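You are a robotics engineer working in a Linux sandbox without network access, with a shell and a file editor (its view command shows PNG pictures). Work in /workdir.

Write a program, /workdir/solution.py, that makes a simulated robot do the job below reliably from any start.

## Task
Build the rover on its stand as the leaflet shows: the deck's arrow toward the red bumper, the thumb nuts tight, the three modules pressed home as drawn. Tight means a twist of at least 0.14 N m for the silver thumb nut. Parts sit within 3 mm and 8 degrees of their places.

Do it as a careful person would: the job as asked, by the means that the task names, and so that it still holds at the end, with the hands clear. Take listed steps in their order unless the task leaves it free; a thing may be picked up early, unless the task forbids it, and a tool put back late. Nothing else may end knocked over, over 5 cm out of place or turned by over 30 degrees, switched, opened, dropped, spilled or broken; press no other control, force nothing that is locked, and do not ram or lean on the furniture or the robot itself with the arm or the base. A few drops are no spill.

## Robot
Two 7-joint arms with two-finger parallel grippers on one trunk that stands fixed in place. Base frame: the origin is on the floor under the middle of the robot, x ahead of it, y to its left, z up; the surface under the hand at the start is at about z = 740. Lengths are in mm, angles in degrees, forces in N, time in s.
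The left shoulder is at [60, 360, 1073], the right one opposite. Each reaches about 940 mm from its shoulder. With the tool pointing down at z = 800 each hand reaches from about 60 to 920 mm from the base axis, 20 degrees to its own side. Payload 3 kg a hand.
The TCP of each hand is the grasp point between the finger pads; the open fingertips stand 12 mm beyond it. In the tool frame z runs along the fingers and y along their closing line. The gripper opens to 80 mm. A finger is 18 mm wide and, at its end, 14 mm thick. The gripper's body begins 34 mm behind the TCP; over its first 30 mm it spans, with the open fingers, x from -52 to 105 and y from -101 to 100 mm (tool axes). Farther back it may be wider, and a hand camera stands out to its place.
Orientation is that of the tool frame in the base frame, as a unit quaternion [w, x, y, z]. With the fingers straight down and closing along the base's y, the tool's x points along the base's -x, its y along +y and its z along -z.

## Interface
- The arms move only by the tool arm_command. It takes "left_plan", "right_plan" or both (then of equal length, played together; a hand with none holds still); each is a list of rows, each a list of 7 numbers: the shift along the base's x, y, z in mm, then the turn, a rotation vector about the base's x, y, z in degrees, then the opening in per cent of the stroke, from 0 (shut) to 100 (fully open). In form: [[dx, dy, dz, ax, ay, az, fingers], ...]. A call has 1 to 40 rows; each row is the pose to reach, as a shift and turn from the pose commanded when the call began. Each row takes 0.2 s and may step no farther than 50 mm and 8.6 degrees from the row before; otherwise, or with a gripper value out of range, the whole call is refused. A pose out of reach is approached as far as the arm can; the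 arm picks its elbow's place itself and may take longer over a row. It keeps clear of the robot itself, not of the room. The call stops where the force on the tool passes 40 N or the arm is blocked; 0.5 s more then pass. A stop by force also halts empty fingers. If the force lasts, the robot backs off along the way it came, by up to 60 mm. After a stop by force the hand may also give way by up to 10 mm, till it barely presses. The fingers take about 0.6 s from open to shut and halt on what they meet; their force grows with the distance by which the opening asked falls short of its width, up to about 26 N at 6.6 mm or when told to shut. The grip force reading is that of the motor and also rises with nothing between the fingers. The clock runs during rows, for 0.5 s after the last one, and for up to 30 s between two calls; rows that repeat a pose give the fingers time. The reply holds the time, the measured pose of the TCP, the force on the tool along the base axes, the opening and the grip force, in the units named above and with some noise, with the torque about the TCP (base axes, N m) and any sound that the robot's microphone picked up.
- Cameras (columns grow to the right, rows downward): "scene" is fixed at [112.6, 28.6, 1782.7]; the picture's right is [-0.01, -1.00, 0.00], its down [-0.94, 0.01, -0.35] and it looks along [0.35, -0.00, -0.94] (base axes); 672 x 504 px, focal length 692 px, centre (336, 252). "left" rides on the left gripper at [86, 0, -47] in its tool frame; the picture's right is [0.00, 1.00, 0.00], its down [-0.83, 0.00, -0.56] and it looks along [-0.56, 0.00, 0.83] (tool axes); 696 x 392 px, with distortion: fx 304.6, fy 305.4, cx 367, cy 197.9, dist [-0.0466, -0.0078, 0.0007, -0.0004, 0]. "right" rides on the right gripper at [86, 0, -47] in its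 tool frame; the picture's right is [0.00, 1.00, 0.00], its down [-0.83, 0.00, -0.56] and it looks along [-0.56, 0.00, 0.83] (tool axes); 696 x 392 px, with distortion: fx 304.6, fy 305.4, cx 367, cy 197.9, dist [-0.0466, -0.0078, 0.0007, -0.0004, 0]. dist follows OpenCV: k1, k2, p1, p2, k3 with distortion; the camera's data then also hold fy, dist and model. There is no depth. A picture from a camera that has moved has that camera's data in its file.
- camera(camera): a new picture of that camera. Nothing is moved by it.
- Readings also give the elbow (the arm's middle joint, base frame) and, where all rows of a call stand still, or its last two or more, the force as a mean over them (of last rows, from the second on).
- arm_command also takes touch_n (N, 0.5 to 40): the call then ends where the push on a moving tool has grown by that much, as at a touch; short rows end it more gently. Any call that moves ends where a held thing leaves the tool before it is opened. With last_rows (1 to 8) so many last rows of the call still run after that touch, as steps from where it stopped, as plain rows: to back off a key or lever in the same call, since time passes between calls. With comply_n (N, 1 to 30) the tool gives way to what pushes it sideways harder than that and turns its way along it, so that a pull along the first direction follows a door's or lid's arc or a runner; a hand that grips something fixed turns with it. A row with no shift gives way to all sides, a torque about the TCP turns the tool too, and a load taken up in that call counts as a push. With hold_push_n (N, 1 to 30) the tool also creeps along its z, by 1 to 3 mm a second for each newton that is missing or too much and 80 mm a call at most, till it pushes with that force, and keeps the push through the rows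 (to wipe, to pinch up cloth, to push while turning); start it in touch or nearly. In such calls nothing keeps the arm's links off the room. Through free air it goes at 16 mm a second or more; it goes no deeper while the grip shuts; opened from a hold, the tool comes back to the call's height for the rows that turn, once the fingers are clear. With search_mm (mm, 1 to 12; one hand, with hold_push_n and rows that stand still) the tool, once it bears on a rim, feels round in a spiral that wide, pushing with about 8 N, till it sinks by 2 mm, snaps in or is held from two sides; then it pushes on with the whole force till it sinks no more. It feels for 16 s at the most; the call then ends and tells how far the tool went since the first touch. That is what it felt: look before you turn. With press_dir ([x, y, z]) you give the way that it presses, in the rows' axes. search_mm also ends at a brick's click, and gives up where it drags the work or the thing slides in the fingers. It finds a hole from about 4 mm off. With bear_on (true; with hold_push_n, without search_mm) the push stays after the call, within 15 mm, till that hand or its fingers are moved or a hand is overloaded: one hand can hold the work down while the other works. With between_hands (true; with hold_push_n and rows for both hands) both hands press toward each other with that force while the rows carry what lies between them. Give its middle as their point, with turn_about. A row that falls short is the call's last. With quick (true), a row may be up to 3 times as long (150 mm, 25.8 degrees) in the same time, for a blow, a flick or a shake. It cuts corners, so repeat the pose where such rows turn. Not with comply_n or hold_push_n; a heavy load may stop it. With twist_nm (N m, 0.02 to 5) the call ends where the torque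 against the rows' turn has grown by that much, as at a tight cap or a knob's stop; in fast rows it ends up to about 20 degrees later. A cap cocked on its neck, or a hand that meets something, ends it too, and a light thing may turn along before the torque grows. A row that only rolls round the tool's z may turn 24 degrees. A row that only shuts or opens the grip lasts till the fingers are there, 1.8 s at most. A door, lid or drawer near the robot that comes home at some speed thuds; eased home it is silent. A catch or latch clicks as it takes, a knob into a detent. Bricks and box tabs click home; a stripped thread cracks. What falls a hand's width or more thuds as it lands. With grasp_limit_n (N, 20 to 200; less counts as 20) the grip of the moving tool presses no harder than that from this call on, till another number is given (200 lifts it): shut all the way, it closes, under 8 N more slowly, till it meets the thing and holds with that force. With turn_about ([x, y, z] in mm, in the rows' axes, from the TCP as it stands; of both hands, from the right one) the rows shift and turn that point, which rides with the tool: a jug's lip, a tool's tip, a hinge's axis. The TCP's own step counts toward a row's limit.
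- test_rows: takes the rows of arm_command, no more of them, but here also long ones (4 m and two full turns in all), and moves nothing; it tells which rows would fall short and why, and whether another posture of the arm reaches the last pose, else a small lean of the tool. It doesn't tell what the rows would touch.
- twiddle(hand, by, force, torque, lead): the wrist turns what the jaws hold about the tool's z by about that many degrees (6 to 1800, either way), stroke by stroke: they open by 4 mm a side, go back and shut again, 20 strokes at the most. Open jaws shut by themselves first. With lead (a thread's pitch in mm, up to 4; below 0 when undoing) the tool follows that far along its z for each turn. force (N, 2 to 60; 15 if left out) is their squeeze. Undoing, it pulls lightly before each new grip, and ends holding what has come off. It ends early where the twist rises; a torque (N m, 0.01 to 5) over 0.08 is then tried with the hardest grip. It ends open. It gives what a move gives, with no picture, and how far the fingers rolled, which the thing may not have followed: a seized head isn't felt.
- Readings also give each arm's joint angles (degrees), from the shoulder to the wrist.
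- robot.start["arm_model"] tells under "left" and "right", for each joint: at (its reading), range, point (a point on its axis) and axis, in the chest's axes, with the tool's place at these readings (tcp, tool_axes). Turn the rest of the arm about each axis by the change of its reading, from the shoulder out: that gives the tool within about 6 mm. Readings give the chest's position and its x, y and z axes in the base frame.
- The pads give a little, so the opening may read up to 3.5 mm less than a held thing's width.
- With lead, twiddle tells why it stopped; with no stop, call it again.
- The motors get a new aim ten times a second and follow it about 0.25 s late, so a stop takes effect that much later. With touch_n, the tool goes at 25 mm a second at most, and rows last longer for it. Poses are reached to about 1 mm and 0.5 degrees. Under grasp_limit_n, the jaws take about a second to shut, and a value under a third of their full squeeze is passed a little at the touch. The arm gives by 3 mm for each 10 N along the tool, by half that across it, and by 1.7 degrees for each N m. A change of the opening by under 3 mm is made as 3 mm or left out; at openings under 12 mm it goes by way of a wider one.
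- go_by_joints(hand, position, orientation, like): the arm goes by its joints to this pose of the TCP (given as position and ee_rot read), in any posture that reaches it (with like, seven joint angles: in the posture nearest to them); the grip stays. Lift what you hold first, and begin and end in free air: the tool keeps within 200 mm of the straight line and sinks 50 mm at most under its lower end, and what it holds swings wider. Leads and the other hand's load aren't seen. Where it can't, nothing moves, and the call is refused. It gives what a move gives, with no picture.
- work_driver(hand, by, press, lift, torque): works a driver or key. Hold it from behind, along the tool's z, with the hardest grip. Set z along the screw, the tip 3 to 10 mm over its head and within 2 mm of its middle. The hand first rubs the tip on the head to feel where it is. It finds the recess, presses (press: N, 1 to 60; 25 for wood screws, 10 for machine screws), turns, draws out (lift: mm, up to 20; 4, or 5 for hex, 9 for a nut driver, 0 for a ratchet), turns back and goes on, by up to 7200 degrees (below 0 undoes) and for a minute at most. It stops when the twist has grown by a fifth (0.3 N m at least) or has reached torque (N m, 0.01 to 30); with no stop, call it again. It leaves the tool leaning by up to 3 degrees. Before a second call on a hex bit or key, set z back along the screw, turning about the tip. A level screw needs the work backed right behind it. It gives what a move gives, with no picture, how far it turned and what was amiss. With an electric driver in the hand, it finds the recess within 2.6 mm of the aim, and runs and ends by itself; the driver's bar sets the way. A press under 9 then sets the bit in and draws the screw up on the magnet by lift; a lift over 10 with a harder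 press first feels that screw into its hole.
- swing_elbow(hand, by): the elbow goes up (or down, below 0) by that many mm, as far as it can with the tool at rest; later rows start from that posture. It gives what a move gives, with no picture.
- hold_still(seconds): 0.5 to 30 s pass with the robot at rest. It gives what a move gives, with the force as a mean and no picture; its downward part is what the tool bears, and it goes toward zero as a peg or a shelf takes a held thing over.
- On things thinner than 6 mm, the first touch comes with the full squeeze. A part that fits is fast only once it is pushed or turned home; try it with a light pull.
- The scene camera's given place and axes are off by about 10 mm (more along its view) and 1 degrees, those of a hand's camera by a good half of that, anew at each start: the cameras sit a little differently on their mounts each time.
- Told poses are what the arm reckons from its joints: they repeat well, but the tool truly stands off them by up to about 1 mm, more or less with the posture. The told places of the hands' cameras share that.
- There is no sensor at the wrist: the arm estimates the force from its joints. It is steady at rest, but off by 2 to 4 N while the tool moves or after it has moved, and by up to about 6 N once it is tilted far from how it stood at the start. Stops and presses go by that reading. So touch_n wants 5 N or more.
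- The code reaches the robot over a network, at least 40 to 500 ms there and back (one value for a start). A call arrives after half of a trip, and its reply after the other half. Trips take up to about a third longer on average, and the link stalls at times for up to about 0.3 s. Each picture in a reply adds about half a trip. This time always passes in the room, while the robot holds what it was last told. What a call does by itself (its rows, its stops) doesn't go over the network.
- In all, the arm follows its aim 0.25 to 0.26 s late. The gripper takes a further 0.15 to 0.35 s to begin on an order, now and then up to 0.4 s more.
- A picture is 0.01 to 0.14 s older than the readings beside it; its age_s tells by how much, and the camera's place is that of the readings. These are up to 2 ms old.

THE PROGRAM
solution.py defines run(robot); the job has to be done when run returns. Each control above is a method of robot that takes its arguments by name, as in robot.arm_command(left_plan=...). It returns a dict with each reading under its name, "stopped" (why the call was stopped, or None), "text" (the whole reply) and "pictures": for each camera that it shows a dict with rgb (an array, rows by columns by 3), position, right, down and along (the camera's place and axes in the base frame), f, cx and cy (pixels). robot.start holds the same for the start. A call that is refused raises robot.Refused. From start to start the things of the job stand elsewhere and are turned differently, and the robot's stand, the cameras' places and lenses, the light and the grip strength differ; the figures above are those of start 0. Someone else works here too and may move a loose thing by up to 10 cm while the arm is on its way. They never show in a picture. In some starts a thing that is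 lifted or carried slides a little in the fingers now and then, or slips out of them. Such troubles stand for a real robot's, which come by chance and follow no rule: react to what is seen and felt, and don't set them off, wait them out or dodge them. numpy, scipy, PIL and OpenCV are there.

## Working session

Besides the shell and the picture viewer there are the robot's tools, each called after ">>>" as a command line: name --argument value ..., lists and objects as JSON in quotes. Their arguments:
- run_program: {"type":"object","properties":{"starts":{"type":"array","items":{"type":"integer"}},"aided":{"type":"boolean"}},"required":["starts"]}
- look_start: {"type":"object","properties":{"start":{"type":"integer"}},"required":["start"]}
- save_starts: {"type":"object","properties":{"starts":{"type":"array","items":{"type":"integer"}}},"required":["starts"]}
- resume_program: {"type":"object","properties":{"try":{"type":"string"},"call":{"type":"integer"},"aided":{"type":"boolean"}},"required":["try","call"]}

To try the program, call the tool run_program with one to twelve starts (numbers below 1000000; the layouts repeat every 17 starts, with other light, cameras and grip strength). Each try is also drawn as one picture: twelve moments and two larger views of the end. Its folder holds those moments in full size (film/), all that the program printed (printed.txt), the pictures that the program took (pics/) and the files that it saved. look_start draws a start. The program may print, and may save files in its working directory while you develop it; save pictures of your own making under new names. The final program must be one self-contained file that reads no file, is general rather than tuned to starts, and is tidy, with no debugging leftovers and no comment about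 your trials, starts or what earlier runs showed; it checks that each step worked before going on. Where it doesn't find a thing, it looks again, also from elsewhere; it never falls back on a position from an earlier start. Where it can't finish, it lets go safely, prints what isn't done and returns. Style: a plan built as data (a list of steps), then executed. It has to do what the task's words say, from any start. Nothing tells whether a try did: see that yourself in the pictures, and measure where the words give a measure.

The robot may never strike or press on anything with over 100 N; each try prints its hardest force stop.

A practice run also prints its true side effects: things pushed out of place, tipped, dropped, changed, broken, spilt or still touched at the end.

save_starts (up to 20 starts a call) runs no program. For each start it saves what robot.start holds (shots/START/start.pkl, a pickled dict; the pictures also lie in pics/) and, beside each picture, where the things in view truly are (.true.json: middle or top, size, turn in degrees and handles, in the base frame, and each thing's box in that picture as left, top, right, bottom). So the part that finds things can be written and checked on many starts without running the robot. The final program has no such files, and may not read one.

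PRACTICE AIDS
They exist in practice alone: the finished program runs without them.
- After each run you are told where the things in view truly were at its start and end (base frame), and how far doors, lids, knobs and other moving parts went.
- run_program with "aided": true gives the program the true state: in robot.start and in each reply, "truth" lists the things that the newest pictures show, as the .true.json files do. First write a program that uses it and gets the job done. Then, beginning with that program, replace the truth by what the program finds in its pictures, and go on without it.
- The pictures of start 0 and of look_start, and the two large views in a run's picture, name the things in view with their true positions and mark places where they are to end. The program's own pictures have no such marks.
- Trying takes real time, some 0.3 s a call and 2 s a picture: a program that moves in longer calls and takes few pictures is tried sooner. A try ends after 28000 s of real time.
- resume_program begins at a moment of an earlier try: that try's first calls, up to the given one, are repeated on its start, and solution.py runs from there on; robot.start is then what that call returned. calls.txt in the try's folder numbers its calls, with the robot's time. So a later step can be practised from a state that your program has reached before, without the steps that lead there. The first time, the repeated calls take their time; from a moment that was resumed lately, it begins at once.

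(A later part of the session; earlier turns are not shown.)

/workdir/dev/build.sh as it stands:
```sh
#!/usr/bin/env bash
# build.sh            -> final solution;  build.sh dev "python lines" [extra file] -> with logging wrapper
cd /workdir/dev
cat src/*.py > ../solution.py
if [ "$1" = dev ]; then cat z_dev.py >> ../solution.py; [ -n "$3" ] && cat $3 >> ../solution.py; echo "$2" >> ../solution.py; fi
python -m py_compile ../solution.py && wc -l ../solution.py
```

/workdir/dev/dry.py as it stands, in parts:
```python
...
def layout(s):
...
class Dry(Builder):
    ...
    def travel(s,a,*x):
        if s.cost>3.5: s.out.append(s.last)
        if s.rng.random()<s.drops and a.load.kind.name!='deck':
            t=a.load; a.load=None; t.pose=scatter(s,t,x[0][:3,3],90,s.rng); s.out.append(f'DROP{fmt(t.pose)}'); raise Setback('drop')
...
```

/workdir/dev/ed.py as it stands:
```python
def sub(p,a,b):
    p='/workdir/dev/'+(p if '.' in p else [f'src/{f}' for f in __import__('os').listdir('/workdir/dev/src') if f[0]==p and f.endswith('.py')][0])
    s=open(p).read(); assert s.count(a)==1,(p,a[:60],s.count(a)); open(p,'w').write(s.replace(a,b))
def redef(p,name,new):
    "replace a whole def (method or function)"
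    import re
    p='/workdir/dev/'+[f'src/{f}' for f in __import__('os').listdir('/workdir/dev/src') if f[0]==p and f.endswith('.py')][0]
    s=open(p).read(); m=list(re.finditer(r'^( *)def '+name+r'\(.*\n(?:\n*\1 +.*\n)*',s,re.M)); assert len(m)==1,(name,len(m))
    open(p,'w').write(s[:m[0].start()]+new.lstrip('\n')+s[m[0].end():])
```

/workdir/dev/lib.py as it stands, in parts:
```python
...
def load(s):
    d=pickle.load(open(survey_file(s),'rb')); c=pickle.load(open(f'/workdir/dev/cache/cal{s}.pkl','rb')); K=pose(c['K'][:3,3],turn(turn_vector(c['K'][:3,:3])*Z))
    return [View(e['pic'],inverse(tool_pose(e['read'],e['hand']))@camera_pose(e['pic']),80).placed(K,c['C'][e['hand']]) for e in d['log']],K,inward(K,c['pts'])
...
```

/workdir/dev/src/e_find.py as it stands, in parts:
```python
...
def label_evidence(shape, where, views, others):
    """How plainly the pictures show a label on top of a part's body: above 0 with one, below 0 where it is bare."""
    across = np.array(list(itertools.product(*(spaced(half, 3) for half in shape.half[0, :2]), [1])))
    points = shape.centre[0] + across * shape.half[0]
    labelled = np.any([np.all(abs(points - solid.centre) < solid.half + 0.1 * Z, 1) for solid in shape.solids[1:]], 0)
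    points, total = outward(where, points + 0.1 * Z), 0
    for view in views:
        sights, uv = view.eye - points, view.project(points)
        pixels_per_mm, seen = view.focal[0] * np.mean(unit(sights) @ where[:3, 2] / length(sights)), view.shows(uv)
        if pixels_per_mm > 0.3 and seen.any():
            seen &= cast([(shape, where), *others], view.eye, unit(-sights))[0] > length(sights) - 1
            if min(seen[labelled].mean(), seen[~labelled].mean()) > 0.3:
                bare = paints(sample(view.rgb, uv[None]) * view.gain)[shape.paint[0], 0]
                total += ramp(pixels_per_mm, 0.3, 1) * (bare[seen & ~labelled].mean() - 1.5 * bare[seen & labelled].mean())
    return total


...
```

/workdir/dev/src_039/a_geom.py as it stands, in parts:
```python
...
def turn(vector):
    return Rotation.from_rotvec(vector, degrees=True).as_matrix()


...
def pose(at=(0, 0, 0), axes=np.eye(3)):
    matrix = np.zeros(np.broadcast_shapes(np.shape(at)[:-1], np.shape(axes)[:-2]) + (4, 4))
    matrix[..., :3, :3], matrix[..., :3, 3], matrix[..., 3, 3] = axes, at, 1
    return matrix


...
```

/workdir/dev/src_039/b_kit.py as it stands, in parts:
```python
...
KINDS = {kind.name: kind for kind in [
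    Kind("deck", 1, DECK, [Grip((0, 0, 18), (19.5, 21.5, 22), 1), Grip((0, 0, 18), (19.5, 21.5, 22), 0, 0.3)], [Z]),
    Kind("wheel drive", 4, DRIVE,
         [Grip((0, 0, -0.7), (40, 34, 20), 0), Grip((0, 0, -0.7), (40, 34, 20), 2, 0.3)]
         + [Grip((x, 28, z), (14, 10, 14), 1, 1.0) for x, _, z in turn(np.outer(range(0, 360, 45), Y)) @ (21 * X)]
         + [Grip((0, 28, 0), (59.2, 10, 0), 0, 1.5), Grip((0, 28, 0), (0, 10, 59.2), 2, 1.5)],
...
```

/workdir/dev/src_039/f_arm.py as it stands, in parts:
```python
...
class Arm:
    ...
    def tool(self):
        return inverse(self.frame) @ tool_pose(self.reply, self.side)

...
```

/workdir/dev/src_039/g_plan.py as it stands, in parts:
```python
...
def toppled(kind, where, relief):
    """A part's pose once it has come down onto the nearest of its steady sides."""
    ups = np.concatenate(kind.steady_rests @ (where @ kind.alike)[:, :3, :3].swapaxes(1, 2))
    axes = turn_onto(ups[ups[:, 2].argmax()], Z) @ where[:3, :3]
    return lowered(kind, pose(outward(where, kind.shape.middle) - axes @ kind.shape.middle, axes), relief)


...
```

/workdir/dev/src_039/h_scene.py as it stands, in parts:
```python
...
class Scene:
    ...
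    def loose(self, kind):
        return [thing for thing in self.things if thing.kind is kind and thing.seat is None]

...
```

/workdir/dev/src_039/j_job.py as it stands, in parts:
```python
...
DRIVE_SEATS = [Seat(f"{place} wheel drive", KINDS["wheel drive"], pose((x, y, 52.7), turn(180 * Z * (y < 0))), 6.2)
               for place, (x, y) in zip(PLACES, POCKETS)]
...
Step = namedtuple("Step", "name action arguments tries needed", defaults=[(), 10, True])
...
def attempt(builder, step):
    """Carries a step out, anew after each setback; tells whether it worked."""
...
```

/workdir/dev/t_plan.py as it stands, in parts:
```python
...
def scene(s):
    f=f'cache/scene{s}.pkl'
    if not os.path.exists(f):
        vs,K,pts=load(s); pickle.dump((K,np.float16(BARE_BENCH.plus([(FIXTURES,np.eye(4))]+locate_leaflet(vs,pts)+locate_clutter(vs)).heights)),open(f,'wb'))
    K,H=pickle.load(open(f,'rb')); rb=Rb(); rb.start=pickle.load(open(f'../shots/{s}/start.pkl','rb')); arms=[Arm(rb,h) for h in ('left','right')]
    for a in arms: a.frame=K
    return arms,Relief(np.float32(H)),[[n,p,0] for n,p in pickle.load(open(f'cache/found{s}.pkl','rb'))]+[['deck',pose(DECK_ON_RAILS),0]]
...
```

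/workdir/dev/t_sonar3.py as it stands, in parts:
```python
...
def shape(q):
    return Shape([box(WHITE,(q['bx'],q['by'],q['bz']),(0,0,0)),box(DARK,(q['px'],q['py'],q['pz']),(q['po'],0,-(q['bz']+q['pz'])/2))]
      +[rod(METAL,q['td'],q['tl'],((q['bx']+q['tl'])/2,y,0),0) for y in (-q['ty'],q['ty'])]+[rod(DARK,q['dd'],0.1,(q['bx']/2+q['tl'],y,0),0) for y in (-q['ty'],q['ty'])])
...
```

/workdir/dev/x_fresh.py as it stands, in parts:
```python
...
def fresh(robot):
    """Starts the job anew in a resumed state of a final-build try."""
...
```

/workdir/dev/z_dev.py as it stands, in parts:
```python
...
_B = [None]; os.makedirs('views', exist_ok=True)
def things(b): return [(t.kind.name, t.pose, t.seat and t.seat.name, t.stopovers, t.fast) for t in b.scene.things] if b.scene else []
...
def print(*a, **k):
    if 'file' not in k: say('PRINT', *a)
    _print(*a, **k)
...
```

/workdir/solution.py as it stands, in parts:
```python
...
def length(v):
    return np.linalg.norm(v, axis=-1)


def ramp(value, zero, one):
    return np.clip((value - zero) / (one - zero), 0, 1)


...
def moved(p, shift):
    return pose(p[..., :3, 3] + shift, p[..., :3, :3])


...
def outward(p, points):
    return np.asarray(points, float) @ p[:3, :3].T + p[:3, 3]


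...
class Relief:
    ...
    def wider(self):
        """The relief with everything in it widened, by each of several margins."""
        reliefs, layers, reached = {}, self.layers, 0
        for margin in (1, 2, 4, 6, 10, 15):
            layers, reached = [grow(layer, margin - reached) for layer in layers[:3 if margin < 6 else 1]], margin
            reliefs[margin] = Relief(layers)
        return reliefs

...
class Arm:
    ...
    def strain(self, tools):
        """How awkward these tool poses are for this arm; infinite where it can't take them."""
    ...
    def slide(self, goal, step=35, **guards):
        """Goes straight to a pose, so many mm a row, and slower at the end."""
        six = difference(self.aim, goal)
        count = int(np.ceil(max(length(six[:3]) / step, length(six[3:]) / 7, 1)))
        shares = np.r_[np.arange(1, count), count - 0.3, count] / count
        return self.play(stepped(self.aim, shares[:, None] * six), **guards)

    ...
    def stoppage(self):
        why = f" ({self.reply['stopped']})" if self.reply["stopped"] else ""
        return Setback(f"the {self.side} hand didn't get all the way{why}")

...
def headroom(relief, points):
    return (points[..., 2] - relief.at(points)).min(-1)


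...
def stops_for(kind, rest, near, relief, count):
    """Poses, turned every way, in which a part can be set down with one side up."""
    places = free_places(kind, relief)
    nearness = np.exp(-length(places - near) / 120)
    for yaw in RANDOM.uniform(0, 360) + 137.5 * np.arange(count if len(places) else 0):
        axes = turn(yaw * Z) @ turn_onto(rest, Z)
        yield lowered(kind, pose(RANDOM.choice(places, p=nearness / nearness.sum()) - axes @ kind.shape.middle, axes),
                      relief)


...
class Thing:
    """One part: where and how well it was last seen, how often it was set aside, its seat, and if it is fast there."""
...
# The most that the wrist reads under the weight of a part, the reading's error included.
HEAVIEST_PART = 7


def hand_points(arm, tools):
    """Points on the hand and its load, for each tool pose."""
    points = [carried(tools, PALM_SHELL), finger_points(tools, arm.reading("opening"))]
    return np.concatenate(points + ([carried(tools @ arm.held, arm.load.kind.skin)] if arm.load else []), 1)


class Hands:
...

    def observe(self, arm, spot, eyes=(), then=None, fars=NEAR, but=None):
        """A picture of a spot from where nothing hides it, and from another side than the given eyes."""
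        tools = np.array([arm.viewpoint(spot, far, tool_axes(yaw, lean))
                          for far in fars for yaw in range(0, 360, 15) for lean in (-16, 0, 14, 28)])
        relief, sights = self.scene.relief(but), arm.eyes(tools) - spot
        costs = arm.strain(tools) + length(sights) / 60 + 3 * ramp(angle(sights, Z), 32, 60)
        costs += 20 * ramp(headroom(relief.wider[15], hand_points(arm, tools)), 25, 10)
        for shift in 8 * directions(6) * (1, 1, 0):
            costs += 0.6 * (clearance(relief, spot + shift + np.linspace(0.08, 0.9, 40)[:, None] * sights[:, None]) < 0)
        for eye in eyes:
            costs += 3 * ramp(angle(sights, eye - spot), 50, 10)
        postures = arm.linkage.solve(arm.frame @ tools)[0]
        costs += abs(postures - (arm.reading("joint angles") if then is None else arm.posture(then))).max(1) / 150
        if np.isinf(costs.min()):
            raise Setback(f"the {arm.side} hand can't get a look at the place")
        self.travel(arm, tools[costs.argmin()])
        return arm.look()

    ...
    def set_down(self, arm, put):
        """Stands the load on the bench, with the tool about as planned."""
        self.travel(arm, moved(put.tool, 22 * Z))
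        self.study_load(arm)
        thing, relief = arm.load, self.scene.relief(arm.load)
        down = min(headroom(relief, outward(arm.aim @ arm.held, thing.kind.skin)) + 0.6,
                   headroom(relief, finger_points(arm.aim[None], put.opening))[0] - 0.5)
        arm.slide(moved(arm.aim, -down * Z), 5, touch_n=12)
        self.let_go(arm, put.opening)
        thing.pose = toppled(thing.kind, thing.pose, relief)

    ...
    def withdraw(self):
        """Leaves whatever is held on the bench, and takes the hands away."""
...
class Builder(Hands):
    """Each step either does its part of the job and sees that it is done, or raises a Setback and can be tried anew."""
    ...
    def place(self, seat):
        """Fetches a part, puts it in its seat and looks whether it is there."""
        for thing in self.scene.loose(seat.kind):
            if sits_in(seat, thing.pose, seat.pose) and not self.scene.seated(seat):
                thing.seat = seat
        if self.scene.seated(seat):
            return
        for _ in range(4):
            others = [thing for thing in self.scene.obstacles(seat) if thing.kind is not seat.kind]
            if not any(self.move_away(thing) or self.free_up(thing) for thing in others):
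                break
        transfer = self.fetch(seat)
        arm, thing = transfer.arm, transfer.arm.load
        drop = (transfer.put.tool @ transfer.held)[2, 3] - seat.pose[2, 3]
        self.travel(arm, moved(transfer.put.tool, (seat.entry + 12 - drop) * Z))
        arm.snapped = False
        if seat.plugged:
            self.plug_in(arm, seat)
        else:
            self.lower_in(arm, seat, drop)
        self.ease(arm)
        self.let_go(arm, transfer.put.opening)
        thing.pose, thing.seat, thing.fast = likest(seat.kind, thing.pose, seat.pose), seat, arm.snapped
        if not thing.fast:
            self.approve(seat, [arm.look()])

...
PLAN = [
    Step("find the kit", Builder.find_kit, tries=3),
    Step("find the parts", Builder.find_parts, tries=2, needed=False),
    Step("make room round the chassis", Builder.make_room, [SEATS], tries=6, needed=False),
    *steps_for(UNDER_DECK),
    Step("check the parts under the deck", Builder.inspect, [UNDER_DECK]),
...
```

```bash
cd /workdir/dev; cat > /tmp/e2.py <<'EOF'
from ed import *
sub('i','''    def observe(self, arm, spot,''','''    def way_inland(self, arm, tool):
        """Tool poses that take the load from near the table's edge in over the mat, as low as is clear."""
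        short = INLAND - outward(tool @ arm.held, arm.load.kind.shape.middle)[1]
        relief, shares = self.scene.relief(arm.load).wider[6], np.linspace(0, 1, 10)
        for rise, far, aside in itertools.product(range(0, 41, 10), (short, 0.7 * short), (0, -0.7, 0.7)):
            way = moved(tool, rise * Z + np.outer(shares, far * (Y + aside * X) + 10 * Z))
            if far > 15 and headroom(relief, hand_points(arm, way)).min() > 8 and np.isfinite(arm.strain(way).max()):
                return [way[0]] * bool(rise) + [way[-1]]
        return []

    def carry(self, arm, goal):
        """Takes the load to a pose; near the table's edge it is kept low, so that it wouldn't fall off."""
        leaving, (over, *arriving) = self.way_inland(arm, arm.aim), self.way_inland(arm, goal)[::-1] + [goal]
        if not all(arm.slide(tool, 20) for tool in leaving):
            raise arm.stoppage()
        self.travel(arm, over)
        if not all(arm.slide(tool, 20) for tool in arriving):
            raise arm.stoppage()

    def observe(self, arm, spot,''')
sub('i','''HEAVIEST_PART = 7
''','''HEAVIEST_PART = 7
# From this y on, a load is well away from the table's near edge.
INLAND = -115
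''')
sub('i','self.travel(arm, moved(put.tool, 22 * Z))','self.carry(arm, moved(put.tool, 22 * Z))')
sub('j','self.travel(arm, moved(transfer.put.tool, (seat.entry + 12 - drop) * Z))','self.carry(arm, moved(transfer.put.tool, (seat.entry + 12 - drop) * Z))')
sub('g','''    nearness = np.exp(-length(places - near) / 120)
''','''    liking = np.exp(-length(places - near) / 120) * ramp(places[:, 1], -190, -135) ** 2
''')
sub('g','p=nearness / nearness.sum())','p=liking / liking.sum())')
sub('g','"""Poses, turned every way, in which a part can be set down with one side up."""','"""Poses, turned every way, in which a part can be set down with one side up; seldom near the table\'s edge."""')
sub('e','''                total += ramp(pixels_per_mm, 0.3, 1) * (bare[seen & ~labelled].mean() - 1.5 * bare[seen & labelled].mean())
''','''                border, label = bare[seen & ~labelled].mean(), bare[seen & labelled].mean()
                total += ramp(pixels_per_mm, 0.3, 1) * (border - 1.5 * label)
''')
EOF
PYTHONPATH=.:$PYTHONPATH python /tmp/e2.py; cat dry.py; cat z_dev.py
```

```text
"""dry run of the whole plan with perfect perception; dry.py layouts [seed] [p_drop]"""
from lib import *
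import lib
class Rb: Refused=Refused
def layout(s):
    f=f'cache/fixed{s}.pkl'
    if not os.path.exists(f):
        vs,K,pts=load(s); pickle.dump((K,[([tuple(x) for x in sh.solids],sh.step,p) for sh,p in locate_leaflet(vs,pts)+locate_clutter(vs)]),open(f,'wb'))
    K,fx=pickle.load(open(f,'rb')); rb=Rb(); rb.start=pickle.load(open(f'../shots/{s}/start.pkl','rb')); b=Dry(rb)
    for a in b.arms: a.frame=K; a.look=lambda:None
    b.scene=Scene([(Shape([Solid(*x) for x in sh],st),p) for sh,st,p in fx])
    b.scene.things=[Thing(KINDS[n],p) for n,p in pickle.load(open(f'cache/found{s}.pkl','rb'))+[('deck',pose(DECK_ON_RAILS))]]
    if b.scene.missing(): b.scene.things.append(Thing(KINDS['range sensor'],pose((342,-95,29))))
    b.out=[]; return b
def scatter(b,t,c,r,rng,anyrest=True):
    R=b.scene.relief(t); k=t.kind
    for _ in range(300):
        ax=turn(rng.uniform(0,360)*Z)@(turn_onto(k.steady_rests[int(len(k.steady_rests)*rng.random()**1.5)],Z) if anyrest else toppled(k,t.pose,R)[:3,:3])
        p=pose(c+r*rng.uniform(.2,1)*turn(rng.uniform(0,360)*Z)@X,ax); p=lowered(k,p,BARE_BENCH); pts=outward(p,k.skin)
        if clearance(R,pts)>-.5 and BARE_BENCH.at(pts).min()>-1: return p
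    return t.pose
class Dry(Builder):
    drops=0
    def take(s,t,tr):
        s.working=tr.arm; tr.arm.load=t; tr.arm.held=tr.held; s.last=f"{t.kind.name[:3]}({t.pose[0,3]:.0f},{t.pose[1,3]:.0f},t{angle(t.pose[:3,2],Z):.0f}) {tr.arm.side[0]}{tr.cost:.1f} {angle(tr.pick.tool[:3,2],-Z):.0f}/{angle(tr.put.tool[:3,2],-Z):.0f}"; s.cost=tr.cost
    def set_down(s,a,put):
        t=a.load; a.load=None; t.pose=toppled(t.kind,put.tool@a.held,s.scene.relief(t)); s.out.append(f'[{s.last} t{angle(t.pose[:3,2],Z):.0f}]')
    def drag(s,t):
        w=best_drag(t.kind,t.pose,s.scene.relief(t),s.by_turn())
        s.out.append(f"DRAG {t.kind.name[:3]}{fmt(t.pose)} {w and w.shift.round()}")
        if w: t.pose=moved(t.pose,w.shift)
        return bool(w)
    def travel(s,a,*x):
        if s.cost>3.5: s.out.append(s.last)
        if s.rng.random()<s.drops and a.load.kind.name!='deck':
            t=a.load; a.load=None; t.pose=scatter(s,t,x[0][:3,3],90,s.rng); s.out.append(f'DROP{fmt(t.pose)}'); raise Setback('drop')
    def let_go(s,a,*x): a.load=None
    def tighten(s,seat): pass
    def press(s,seat): pass
    sign_off=review=plug_in=lower_in=ease=approve=inspect=find_kit=find_parts=lambda *a:None
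if __name__=='__main__':
  for s in eval(sys.argv[1]):
    b=layout(s); t0=time.time(); seed=int(sys.argv[2]) if len(sys.argv)>2 else 0; b.rng=np.random.default_rng(seed*100+s); b.drops=float(sys.argv[3]) if len(sys.argv)>3 else 0
    if seed:
        for t in b.scene.things[:]:
            if t.kind.name!='deck' and b.rng.random()<.5: t.pose=scatter(b,t,t.pose[:3,3],100,b.rng,b.rng.random()<.3)
    lib.print=lambda *a:None
    for st in PLAN:
        if not attempt(b,st._replace(action=getattr(Dry,st.action.__name__),tries=3)): b.out.append('FAILED '+st.name+str([fmt(t.pose) for t in b.scene.loose(st.arguments[0].kind)])); break
    print(s,f'{time.time()-t0:.0f}s','; '.join(b.out),flush=True)


# ================================================================ development wrapper
import pickle, time, os, sys, traceback, glob
np.set_printoptions(precision=1, suppress=True, linewidth=200)
cv2.setNumThreads(1)
_OUT = open('log.txt', 'w'); _T0 = time.time(); _TR = []; _N = [0]; _TS = [0]
def say(*a): print(f'#{_N[0]}', *a, file=_OUT, flush=True)
def fmt(p): return f"({p[0,3]:.1f},{p[1,3]:.1f},{p[2,3]:.1f} t{angle(p[:3,2],Z):.0f})"
def six(a, b): return ' '.join(f'{v:.1f}' for v in difference(a, b))
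class Spy:
    def __init__(s, r): s.r = r; s.start = r.start; s.Refused = r.Refused
    def __getattr__(s, name):
        def call(**k):
            t = time.time()
            try: r = getattr(s.r, name)(**k)
            except s.Refused as e: say('REFUSED', name, e); raise
            if r.get('truth'): _TR.append((_N[0] + 1, r['truth'])); pickle.dump(_TR, open('truth.pkl', 'wb'))
            _N[0] += 1; _TS[0] = r.get('time_s', _TS[0])
            h = k.get('hand') or ('left' if 'left_plan' in k else 'right' if 'right_plan' in k else None)
            extra = [l[:170] for l in r['text'].split('\n') if not l.startswith(('left_', 'right_', 'chest', 'time_s', 'stops so far', 'left joints allow', 'right joints allow'))]
            if h: say('  .', name[:3], h[0], len(k.get(h + '_plan', [])), r[h + '_position'], 'F', r[h + '_wrist_force'], 'M', r[h + '_wrist_torque'], 'op', r[h + '_opening'], r[h + '_finger_force'], f"q{np.array(r[h + '_joint angles']).astype(int).tolist()} {time.time() - t:.1f}s")
            if h and extra: say('  NOTE', extra)
            return r
        return call
def wrap(owner, name, after=None, before=None):
    f = owner[name] if isinstance(owner, dict) else getattr(owner, name)
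    def g(*a, **k):
        m = before(*a, **k) if before else None
        r = f(*a, **k)
        if after: after(r, m, *a, **k)
        return r
    g.__name__ = name
    owner.__setitem__(name, g) if isinstance(owner, dict) else setattr(owner, name, g)
_B = [None]; os.makedirs('views', exist_ok=True)
def things(b): return [(t.kind.name, t.pose, t.seat and t.seat.name, t.stopovers, t.fast) for t in b.scene.things] if b.scene else []
def _look(v, m, arm):
    d = {k: x for k, x in v.__dict__.items() if k != 'rgb'}
    pickle.dump(dict(view=d, png=cv2.imencode('.png', v.rgb)[1], side=arm.side, things=things(_B[0]), load=arm.load and _B[0].scene.things.index(arm.load), held=arm.held, frame=arm.frame, correction=arm.correction), open(f'views/{_N[0]}.pkl', 'wb')); say('  look')
wrap(Arm, 'look', _look)
wrap(Hands, 'take', before=lambda s, t, tr: say('TAKE', t.kind.name, fmt(t.pose), f"{tr.arm.side} c{tr.cost:.1f} w{tr.width:.0f} op{tr.pick.opening:.0f}/{tr.put.opening:.0f} {angle(tr.pick.tool[:3,2],-Z):.0f}/{angle(tr.put.tool[:3,2],-Z):.0f} ->", fmt(tr.put.tool @ tr.held)))
wrap(Hands, 'refind', lambda r, m, s, t, v: say(' refind', six(m, t.pose)), lambda s, t, v: t.pose)
wrap(Hands, 'study_load', lambda r, m, s, a: say(' held', six(m, a.held)), lambda s, a: a.held)
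wrap(Builder, 'follow_board', lambda r, m, s, *a: m is not s.arms[0].frame and say('REANCHOR', six(np.eye(4), inverse(m) @ s.arms[0].frame)), lambda s, *a: s.arms[0].frame)
wrap(Builder, 'locate_seat', lambda r, m, s, seat, *a: say(' seat', six(seat.pose, r)))
wrap(Hands, 'drag', lambda r, m, s, t: say('DRAG', t.kind.name, r, fmt(m), fmt(t.pose)), lambda s, t: t.pose)
wrap(Arm, 'sink', lambda r, m, a, low, *x: say(f' sink {a.load and a.load.kind.name} above {a.tool[2,3] - low:.1f}', fmt(a.tool @ a.held), 'F', a.reading('wrist_force')))
wrap(Builder, 'push', lambda r, m, s, a, low, *x: say(f' push snap {a.snapped} above {a.tool[2,3] - low - 3:.1f}', 'F', a.reading('wrist_force')))
wrap(Builder, 'stroke', lambda r, m, s, a, t, a0, a1, *x: say(f' stroke {a1 - a0} twist {r[1]:.2f}', fmt(r[0])))
wrap(Arm, 'settle', lambda r, m, a, g, *x, **k: say('  settle', r, _N[0] - m, six(g, a.tool)), lambda *a, **k: _N[0])
wrap(globals(), 'confirm', lambda r, m, k, w, *a, **kw: say('  confirm', k.name, r and f'{r.score:.2f}/{r.share:.2f} {six(w, r.pose)}'))
wrap(globals(), 'identify', lambda r, m, spot, *a: say('  identify', spot, r and f'{r.kind.name} {r.score:.2f}/{r.share:.2f} {fmt(r.pose)}'))
wrap(globals(), 'fit', lambda r, m, sh, st, *a, **k: sys._getframe(2).f_code.co_name not in ('search', 'confirm') and say('  fit', sys._getframe(2).f_code.co_name, f'{r[1]:.2f}', six(st, r[0])))
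_print = print
def print(*a, **k):
    if 'file' not in k: say('PRINT', *a)
    _print(*a, **k)
def checkpoint(b, n):
    arms = [{k: x for k, x in a.__dict__.items() if k not in ('robot', 'linkage', 'reply', 'load')} | dict(link=a.linkage.__dict__) for a in b.arms]
    extra = {k: v for k, v in b.__dict__.items() if k not in ('arms', 'scene', 'working')}
    pickle.dump(dict(step=n, arms=arms, extra=extra, working=b.working and b.working.side, things=things(b), fixed=[([tuple(x) for x in s.solids], s.step, p) for s, p in b.scene.fixed[2:]]), open(f'ck{_N[0]}.pkl', 'wb'))
def restore(robot, f):
    d = pickle.load(open(f, 'rb')); b = Builder.__new__(Builder); b.arms = []; b.__dict__.update(d['extra'])
    for x in d['arms']:
        a = Arm.__new__(Arm); a.linkage = Linkage.__new__(Linkage); a.linkage.__dict__.update(x.pop('link')); a.__dict__.update(x, robot=robot, reply=robot.start, load=None, snapped=False); b.arms.append(a)
    b.working = next((a for a in b.arms if a.side == d['working']), None)
    b.scene = Scene([(Shape([Solid(*x) for x in s], st), p) for s, st, p in d['fixed']])
    for n, p, seat, so, *fast in d['things']:
        t = Thing(KINDS[n], p); t.fast = any(fast); t.stopovers = so; t.seat = next((s for s in SEATS if s.name == seat), None); b.scene.things.append(t)
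    return b, d['step']
RESUME, UNTIL, ONLY = None, 99, None
_attempt, _run, _Builder_init = attempt, run, Builder.__init__
def attempt(b, step, *a, **k):
    _B[0] = b; n = [s.name for s in PLAN].index(step.name) if step.name in [s.name for s in PLAN] else -1
    if n == UNTIL: checkpoint(b, n)
    if n >= UNTIL: return True
    say('STEP', n, step.name, f'sim {_TS[0]:.0f} real {time.time() - _T0:.0f} cpu {time.process_time():.0f}')
    if b.scene and n >= 0: checkpoint(b, n)
    return _attempt(b, step, *a, **k)
def run(robot):
    robot = Spy(robot)
    try:
        if RESUME:
            b, n = restore(robot, RESUME); _B[0] = b; _N[0] = int(RESUME.split('ck')[-1][:-4])
            if callable(ONLY): ONLY(b)
            else:
                for step in [PLAN[k] for k in ONLY] if ONLY else PLAN[n:]:
                    if not attempt(b, step) and step.needed: break
                b.withdraw()
        else: _run(robot)
    except Exception: say('CRASH', traceback.format_exc()); raise
    import resource
    say('END', f'sim {_TS[0]:.0f} real {time.time() - _T0:.0f} cpu {time.process_time():.0f} mem {resource.getrusage(0).ru_maxrss >> 10}')
```

```bash
cd /workdir/dev; python - <<'EOF'
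from ed import *
sub('dry.py',"s.cost=tr.cost\n","s.cost=tr.cost; s.edge(tr.arm,moved(tr.pick.tool,23*Z),'from')\n")
sub('dry.py',"        t=a.load; a.load=None; t.pose=toppled(","        s.edge(a,moved(put.tool,22*Z),'to'); t=a.load; a.load=None; t.pose=toppled(")
sub('dry.py',"    def travel(s,a,*x):","""    def edge(s,a,tool,what):
        y=outward(tool@a.held,a.load.kind.shape.middle)[1]
        if y<-130:
            a.reply=dict(a.reply,**{a.side+'_opening':30}); w=s.way_inland(a,tool); s.out.append(f"<{what} {y:.0f}:{(w[-1][:3,3]-tool[:3,3]).round().astype(int).tolist() if w else 'NONE'}>")
    def carry(s,a,*x):""")
EOF
(timeout 560 python dry.py "range(0,9)" > /tmp/dry0.txt 2>&1 &  timeout 560 python dry.py "range(9,17)" > /tmp/dry1.txt 2>&1; wait); cat /tmp/dry0.txt /tmp/dry1.txt | cut -c1-700
```

```text
0 91s <to -155:[0, 40, 10]>; [spa(70,69,t2) r0.3 7/7 t0]; <to -155:[0, 40, 10]>; [thu(38,-58,t3) l2.3 18/15 t0]; <to -165:[0, 50, 10]>; [con(111,-75,t4) r2.6 4/8 t0]; <from -131:[0, 16, 10]>; <from -155:[0, 40, 10]>; <from -187:[-35, 50, 10]>; <from -131:[0, 16, 10]>; <from -155:[0, 40, 10]>; <from -153:[0, 38, 10]>; <from -206:[64, 91, 10]>; <to -155:[0, 40, 10]>; [thu(-177,-206,t89) r3.7 16/35 t0]; <from -155:[0, 40, 10]>; <from -165:[0, 50, 10]>; <to -165:[0, 50, 10]>; [ran(272,114,t92) r9.5 8/8 t90]; <from -165:[0, 50, 10]>; <to -145:[0, 30, 10]>; [ran(150,-161,t90) r7.4 7/7 t90]; <from -145:[0, 30, 10]>; ran(-82,-148,t90) r4.3 45/45
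1 119s <from -157:[0, 42, 10]>; [whe(-367,-162,t26) l5.3 34/34 t26]; <from -184:[0, 69, 10]>; <from -167:[0, 52, 10]>; <from -201:[0, 86, 10]>; <from -203:[0, 88, 10]>; <to -175:[-42, 60, 10]>; [thu(-120,-203,t21) r3.7 21/7 t0]; <from -175:[0, 42, 10]>; <from -203:[0, 88, 10]>; <to -135:[14, 20, 10]>; [thu(314,-203,t21) r4.2 33/12 t0]; <from -135:[0, 20, 10]>; <from -134:[0, 19, 10]>; ran(408,-132,t100) r5.8 48/52
2 115s <from -170:[38, 55, 10]>; <to -135:[0, 20, 10]>; [whe(-194,-176,t27) r4.3 12/11 t26]; <from -135:[0, 20, 10]>; <from -164:[0, 49, 10]>; <from -187:[50, 72, 10]>; <from -158:[0, 43, 10]>; <from -202:[0, 87, 10]>; <to -155:[0, 40, 10]>; [thu(172,-202,t50) l2.9 21/5 t0]; <from -155:[0, 40, 10]>; <from -207:[0, 92, 10]>; <to -175:[0, 42, 20]>; [thu(-106,-207,t90) r4.4 15/35 t0]; <from -175:[-42, 60, 10]>; <to -145:[0, 30, 10]>; [mot(401,-47,t0) r3.8 7/8 t0]; <from -145:[0, 30, 10]>; <to -165:[0, 50, 10]>; [ran(422,-131,t93) r11.2 16/15 t90]; <from -165:[-35, 50, 10]>; ran(147,-168,t90) r4.6 45/45
3 160s <to -165:[0, 50, 10]>; [spa(53,97,t88) r10.7 5/0 t90]; [thu(34,-104,t2) l1.4 2/0 t0]; <to -145:[0, 30, 10]>; [thu(27,-65,t2) l1.5 16/15 t0]; [whe(-168,-35,t89) l10.9 6/6 t90]; <to -145:[0, 30, 10]>; [whe(-344,-42,t90) l6.8 47/51 t26]; <from -145:[0, 30, 10]>; <from -190:[0, 75, 10]>; <from -165:[0, 50, 10]>; <to -175:[0, 42, 10]>; [spa(90,-165,t90) l5.3 52/28 t0]; <from -175:[0, 60, 10]>; <from -145:[0, 30, 10]>; <from -193:[0, 78, 10]>; <from -208:[0, 93, 10]>; <to -175:[0, 60, 10]>; [thu(342,-208,t90) r4.4 2/50 t0]; <from -175:[42, 60, 10]>; <to -165:[0, 50, 10]>; [ran(301,104,t117) r8.5 19/8 t90]; <from -165:[35, 50, 40]>; ran(146,-165,t90) r4.8 45/45
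9 75s [thu(16,62,t1) l1.2 15/15 t0]; <from -155:[0, 28, 10]>; <from -160:[0, 45, 10]>; <from -194:[0, 79, 10]>; <from -201:[0, 86, 10]>; <from -204:[0, 89, 10]>; <from -202:[0, 87, 10]>; <to -175:[-42, 60, 10]>; [thu(344,-202,t53) r3.6 15/28 t0]; <from -175:[0, 60, 10]>; ran(368,-96,t91) r4.4 46/45
10 83s <from -178:[0, 63, 10]>; [whe(-181,126,t89) l12.6 15/16 t90]; <to -145:[0, 30, 10]>; [whe(-334,-42,t90) l7.0 47/51 t26]; <from -145:[0, 30, 10]>; <from -185:[0, 70, 10]>; <from -140:[0, 25, 10]>; <from -203:[0, 88, 10]>; <from -153:[0, 38, 10]>; <from -207:[0, 92, 10]>; <to -145:[0, 30, 20]>; [thu(2,-207,t88) l3.6 18/35 t0]; <from -145:[0, 30, 10]>
11 21s <from -149:[24, 34, 10]>; <from -203:[0, 88, 10]>; <from -191:[-53, 76, 10]>; <from -192:[0, 77, 10]>; <from -160:[0, 45, 10]>; <from -160:[0, 45, 10]>; ran(219,-58,t90) r4.3 45/45
12 173s <to -175:[0, 60, 10]>; [spa(31,99,t91) r11.6 4/0 t90]; [spa(63,119,t1) r0.9 1/0 t0]; <to -155:[0, 40, 10]>; [con(156,-72,t1) r1.0 7/7 t0]; <from -138:[0, 23, 10]>; <from -175:[0, 60, 10]>; <to -165:[0, 35, 10]>; [spa(10,-175,t90) l5.7 52/28 t0]; <from -165:[0, 50, 20]>; [spa(304,97,t90) r12.1 2/0 t90]; <to -155:[0, 40, 10]>; [spa(-190,-92,t90) l4.6 30/50 t0]; <from -155:[0, 40, 10]>; <from -182:[0, 67, 10]>; <from -194:[0, 79, 10]>; <from -192:[0, 77, 10]>; <from -205:[63, 90, 10]>; <to -165:[0, 35, 10]>; [thu(-195,-205,t91) r3.4 18/35 t0]; <from -165:[35, 50, 10]>; <from -155:[-20, 28, 10]>; <to -145:[0, 30, 10]>; [ran(349,-120,t89) r7.7 4/0 t90]; <from -145:[0, 30, 10]>; ran(-52,-1
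13 47s [thu(-7,-64,t1) l1.3 15/15 t0]; <from -132:[-12, 17, 10]>; <from -175:[42, 60, 10]>; <from -190:[0, 75, 10]>; <from -183:[0, 48, 10]>; <from -157:[0, 42, 10]>; <from -171:[0, 56, 10]>; <to -155:[0, 40, 20]>; [ran(237,-68,t89) r7.7 7/7 t90]; <from -155:[0, 40, 10]>; ran(-33,-158,t90) r4.3 45/45
14 60s <to -135:[0, 20, 10]>; [thu(24,-59,t2) l2.6 17/15 t0]; <to -165:[-24, 35, 10]>; [ran(207,104,t101) r14.1 20/22 t90]; <from -171:[0, 56, 10]>; <to -145:[0, 30, 10]>; [whe(-317,-44,t26) l3.0 4/4 t26]; <from -145:[0, 30, 10]>; <from -178:[0, 63, 10]>; <from -134:[0, 19, 10]>; <from -135:[0, 20, 10]>; <from -166:[0, 51, 10]>; <from -180:[0, 65, 10]>; <from -165:[0, 50, 10]>; <to -165:[0, 50, 20]>; [ran(91,-169,t90) l7.4 0/0 t90]; <from -165:[-24, 35, 20]>; ran(146,-167,t90) r4.4 45/45
15 23s <from -177:[0, 62, 10]>; <from -178:[-44, 63, 10]>; <from -189:[0, 74, 10]>; <from -130:[0, 15, 10]>; <from -191:[-53, 76, 10]>; <from -183:[0, 68, 10]>; <to -145:[0, 30, 10]>; [ran(404,-89,t102) r9.3 27/15 t90]; <from -145:[0, 30, 10]>; ran(-72,-148,t90) r4.8 45/45
16 73s <to -165:[24, 35, 10]>; [thu(15,-63,t2) l1.5 15/15 t0]; <from -137:[0, 22, 10]>; <from -182:[0, 67, 10]>; <from -165:[-24, 35, 10]>; <from -186:[0, 71, 10]>; <from -181:[0, 66, 10]>; <from -201:[0, 86, 10]>; <to -155:[0, 40, 10]>; [thu(351,-201,t53) r3.6 15/28 t0]; <from -155:[0, 40, 10]>; <to -145:[0, 30, 10]>; [con(217,91,t2) r3.0 2/0 t0]; <from -145:[0, 30, 10]>; [ran(302,-67,t102) r6.8 12/0 t90]; ran(-193,-95,t90) r4.1 45/45
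```

```bash
cd /workdir/dev; grep -n "way_inland\|def carry\|label_up\|liking" src/*.py; grep -c FAILED /tmp/dry0.txt /tmp/dry1.txt; grep -o NONE /tmp/dry[01].txt | wc -l; md5sum ../solution.py; pgrep -fa dry.py; (timeout 560 python dry.py "[4,5,6]" > /tmp/dry2.txt 2>&1 &  timeout 560 python dry.py "[7,8]" > /tmp/dry3.txt 2>&1; wait); cat /tmp/dry2.txt /tmp/dry3.txt | sed 's/<[^>]*\]>; //g' | cut -c1-500
```

```text
src/e_find.py:133:def label_up(finding, views, others):
src/e_find.py:206:        return label_up(best, views, others)
src/e_find.py:218:    return label_up(Finding(score_poses(kind, where[None], patches, 0.6)[0], share, kind, where), views, others)
src/g_plan.py:228:    liking = np.exp(-length(places - near) / 120) * ramp(places[:, 1], -190, -135) ** 2
src/g_plan.py:231:        yield lowered(kind, pose(RANDOM.choice(places, p=liking / liking.sum()) - axes @ kind.shape.middle, axes),
src/i_hands.py:71:    def way_inland(self, arm, tool):
src/i_hands.py:81:    def carry(self, arm, goal):
src/i_hands.py:83:        leaving, (over, *arriving) = self.way_inland(arm, arm.aim), self.way_inland(arm, goal)[::-1] + [goal]
/tmp/dry0.txt:0
/tmp/dry1.txt:0
0
0331f88d852adc8fb6696ff439f99051  ../solution.py
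4 133s [spa(110,98,t92) l11.6 2/0 t90]; [whe(-257,-176,t26) l4.5 19/19 t26]; [spa(40,-155,t90) l6.6 52/28 t0]; [thu(101,-206,t90) l3.6 30/20 t0]; [ran(430,-54,t92) r8.3 2/0 t90]; ran(150,-169,t90) r5.1 45/45
5 54s [con(121,121,t5) r2.2 16/15 t0]; [thu(-219,-207,t89) r3.4 14/35 t0]; [ran(415,-105,t93) r5.4 5/8 t90]
6 57s [thu(-3,93,t20) l2.5 5/15 t0]; [con(60,97,t47) r8.9 6/52 t0]; [ran(405,-115,t97) r8.1 7/0 t90]; ran(-81,-159,t90) r4.5 45/45
7 64s [spa(90,70,t0) l0.1 0/0 t0]; [thu(25,57,t1) l1.3 8/8 t0]; [con(281,-61,t45) r3.9 30/15 t0]; [ran(430,-88,t93) r8.1 3/0 t90]; ran(-53,-148,t90) r4.3 45/45
8 65s [whe(-171,-29,t89) l10.6 7/6 t90]; [whe(-348,-36,t90) l7.5 47/51 t26]; [ran(407,-13,t96) r7.1 1/8 t90]; ran(-191,-96,t90) r3.5 45/45
```

```bash
cd /workdir/runs/039_start693; ls pics/*.png | sed 's/pics\///; s/_.*//' | sort -n | sed -n 60,100p | tr '\n' ' '; echo; awk '$4=="camera"{printf "%s ", $1}' calls.txt | cut -d' ' -f57-100; sed -n 325,400p calls.txt | awk '{printf "%s:%s ", $1,substr($4,1,3)} END{print ""}'; ls ../../shots | tr '\n' ' '
```

```text
314 318 329 344 349 352 355 359 363 373 384 389 395 406 428 433 437 450 475 481 485 495 498 514 518 522 533 553 558 561 564 568 571 576 586 603 608 611 621 639 643 
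275 279 289 303 308 311 314 317 321 331 341 346 352 362 383 388 392 404 429 434 438 448 451 466 470 474 484 504 509 512 515 518 521 526 536 552 557 560 570 587 591 689 693 707
325:arm 326:arm 327:arm 328:go_ 329:arm 330:hol 331:cam 332:arm 333:arm 334:arm 335:arm 336:arm 337:arm 338:arm 339:arm 340:hol 341:cam 342:arm 343:go_ 344:arm 345:hol 346:cam 347:arm 348:arm 349:go_ 350:arm 351:hol 352:cam 353:arm 354:arm 355:arm 356:arm 357:arm 358:arm 359:go_ 360:arm 361:hol 362:cam 363:arm 364:arm 365:arm 366:arm 367:arm 368:arm 369:arm 370:arm 371:arm 372:arm 373:arm 374:arm 375:arm 376:arm 377:arm 378:arm 379:arm 380:arm 381:arm 382:hol 383:cam 384:arm 385:go_ 386:arm 387:hol 388:cam 389:arm 390:go_ 391:hol 392:cam 393:arm 394:arm 395:arm 396:arm 397:arm 398:arm 399:arm 400:arm 
0 1 10 1000 11 12 13 14 15 16 17 18 2 3 37 4 5 514 6 7 8 9 
```

>>> save_starts --starts '[693]'

```text
shots/693: start.pkl, pics/000_scene.true.json, pics/000_right.true.json, pics/000_left.true.json
```

```bash
cd /workdir/dev; cat > t_flip.py <<'EOF'
from dry import *
for s in eval(sys.argv[1]):
  for which in range(4):
    b=layout(s); t0=time.time(); b.rng=np.random.default_rng(0); lib.print=lambda *a:None
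    ds=b.scene.loose(KINDS['wheel drive'])
    for k,(t,seat) in enumerate(zip(ds,DRIVE_SEATS)):
        if k<which: t.pose,t.seat=seat.pose,seat
        if k==which: t.pose=seat.pose@pose(-1.4*Z,turn(180*Y))
    ok=all(attempt(b,Step('p',Dry.place,[seat],3)) for seat in DRIVE_SEATS[which:])
    print(s,which,ok,f'{time.time()-t0:.0f}s','; '.join(x for x in b.out if x[0]!='<'),flush=True)
EOF
(timeout 500 python t_flip.py "[0,5]" > /tmp/f0.txt 2>&1 &  timeout 500 python t_flip.py "[13,10]" > /tmp/f1.txt 2>&1; wait); cat /tmp/f0.txt /tmp/f1.txt
```

```text
0 0 True 64s [whe(-84,26,t180) l15.2 45/45 t90]; [whe(-340,-25,t90) l6.4 0/0 t90]; whe(-20,-145,t90) r4.2 52/37
0 1 True 35s [whe(84,26,t180) l15.2 37/53 t90]; whe(-20,-145,t90) r4.6 52/37
0 2 True 29s [whe(-84,-26,t180) l12.2 45/45 t90]; whe(-20,-145,t90) r4.6 52/37
0 3 True 44s [whe(84,-26,t180) r14.5 37/53 t90]; [whe(-330,-35,t90) l7.7 0/0 t90]; whe(-330,-35,t90) r5.2 52/37
5 0 True 57s [whe(-84,26,t180) l18.8 53/40 t90]; [whe(-344,-152,t90) l9.2 54/45 t26]
5 1 True 53s [whe(84,26,t180) l13.0 37/53 t90]; [whe(-120,-145,t90) l6.2 0/0 t90]; whe(-90,-145,t90) r4.1 52/37
5 2 True 43s [whe(-84,-26,t180) l10.3 37/53 t90]; [whe(-140,-145,t90) l6.7 8/8 t90]; whe(-120,-145,t90) r4.2 52/37
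5 3 True 43s [whe(84,-26,t180) l15.2 45/45 t90]; [whe(-330,-35,t90) l5.7 45/19 t26]
13 0 True 61s [whe(-84,26,t180) r15.2 45/45 t90]; [whe(-330,-35,t90) l7.3 7/7 t90]; whe(-330,-35,t90) r4.8 52/37
13 1 True 53s [whe(84,26,t180) l13.4 37/53 t90]; [whe(-140,-145,t90) l6.8 0/0 t90]; whe(-140,-145,t90) r4.3 52/37
13 2 True 40s [whe(-84,-26,t180) l10.4 37/53 t90]; [whe(-140,-145,t90) l6.3 0/0 t90]; whe(-140,-145,t90) r4.2 52/37
13 3 True 18s [whe(84,-26,t180) r11.8 37/53 t90]; whe(170,-145,t90) r3.7 52/37
10 0 True 83s [whe(-84,26,t180) l14.4 52/40 t90]; [whe(-338,-143,t90) l8.6 47/51 t26]; [whe(-181,126,t89) l12.8 14/14 t90]; [whe(-341,-53,t90) l7.3 47/51 t26]
10 1 True 76s [whe(84,26,t180) l14.6 37/53 t90]; whe(-120,-145,t90) l4.1 52/37; [whe(-181,126,t89) l12.5 14/14 t90]; [whe(-346,-50,t90) l7.0 47/51 t26]
10 2 True 55s [whe(-84,-26,t180) l10.4 37/53 t90]; whe(-130,-145,t90) l3.9 52/37; [whe(-181,126,t89) l12.5 14/14 t90]; [whe(-333,-42,t90) l7.1 47/51 t26]
10 3 True 20s [whe(84,-26,t180) r11.5 37/53 t90]; whe(180,-145,t90) r3.7 52/37
```

```bash
cd /workdir/dev; sed -n '1,10p' x_fresh.py > x_flip.py; cat >> x_flip.py <<'EOF'
def _run(robot):
    b = fresh(robot); _B[0] = b
    attempt(b, PLAN[0])
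    b.scene.things = [t for t in b.scene.things if t.kind.name != 'wheel drive']
    for seat in DRIVE_SEATS:
        t = Thing(seat.kind, seat.pose); t.seat = seat; b.scene.things.append(t)
    attempt(b, PLAN[1])
    attempt(b, Step("check the drives", Builder.inspect, [DRIVE_SEATS]))
    b.withdraw()
EOF
cat x_flip.py | head -12; bash build.sh dev 'SAVED="/workdir/shots/693/start.pkl"' x_flip.py; ls -d ../runs/039*693
```

```text
_Builder = Builder
def fresh(robot):
    """Starts the job anew in a resumed state of a final-build try."""
    now = robot.start; robot.start = pickle.load(open(SAVED, 'rb')); b = Builder(robot)
    for a in b.arms:
        a.reply = now; a.commanded = tool_pose(now, a.side); a.jaws = float(a.reading('opening'))
    for a in b.arms:
        if a.tool[2, 3] < 1000: a.slide(at_height(a.tool, 1000))
        a.set_jaws(STROKE)
    return b
def _run(robot):
    b = fresh(robot); _B[0] = b
2615 ../solution.py
../runs/039_start693
```

>>> resume_program --try "039_start693" --call 314

```text
start 693: the program ran to its end; ended at 959 s after 254 calls; force stops 0; side effects: none; picture: runs/041_start693/film.png
truly, at the start (base frame, mm): wheel drive middle [586.0, 91.0, 765.0], turned 79.0 degrees; wheel drive middle [376.0, 195.0, 768.0], turned -119.0 degrees; wheel drive middle [383.0, 86.0, 779.0], turned -132.0 degrees; wheel drive middle [607.0, 197.0, 763.0], turned -84.0 degrees; rover battery middle [333.0, -66.0, 757.0], turned -1.0 degrees; deck spacer middle [318.0, -231.0, 760.0], turned -110.0 degrees; deck spacer middle [625.0, -184.0, 752.0], turned 121.0 degrees; deck spacer middle [435.0, -486.0, 760.0], turned 32.0 degrees; deck spacer middle [385.0, -231.0, 760.0], turned -58.0 degrees; rover deck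 middle [528.0, -373.0, 781.0], turned -90.0 degrees; silver thumb nut middle [325.0, -143.0, 754.0], turned -155.0 degrees; silver thumb nut middle [351.0, -347.0, 754.0], turned 68.0 degrees; silver thumb nut middle [444.0, -111.0, 754.0], turned -114.0 degrees; silver thumb nut middle [338.0, -471.0, 754.0], turned 86.0 degrees; motor driver middle [627.0, -389.0, 750.0], turned 33.0 degrees; rover controller middle [480.0, -573.0, 746.0], turned -58.0 degrees
truly, at the end (base frame, mm): wheel drive middle [542.0, -34.0, 793.0], turned 90.0 degrees; wheel drive middle [474.0, -202.0, 793.0], turned -90.0 degrees; wheel drive middle [542.0, -202.0, 793.0], turned 90.0 degrees; wheel drive middle [474.0, -34.0, 793.0], turned -90.0 degrees; rover battery middle [333.0, -66.0, 757.0], turned -1.0 degrees; deck spacer middle [318.0, -231.0, 760.0], turned -110.0 degrees; deck spacer middle [625.0, -184.0, 752.0], turned 121.0 degrees; deck spacer middle [435.0, -486.0, 760.0], turned 32.0 degrees; deck spacer middle [385.0, -231.0, 760.0], turned -58.0 degrees; rover deck middle [528.0, -373.0, 781.0], turned -90.0 degrees; silver thumb nut middle [325.0, -143.0, 754.0], turned -155.0 degrees; silver thumb nut middle [351.0, -347.0, 754.0], turned 68.0 degrees; silver thumb nut middle [333.0, 22.0, 754.0], turned -25.0 degrees; silver thumb nut middle [338.0, -471.0, 754.0], turned 86.0 degrees; motor driver middle [627.0, -389.0, 750.0], turned 33.0 degrees; rover controller middle [480.0, -573.0, 746.0], turned -58.0 degrees
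check the drives: the front right wheel drive doesn't sit in its place
check the drives: the front right wheel drive doesn't sit in its place
```

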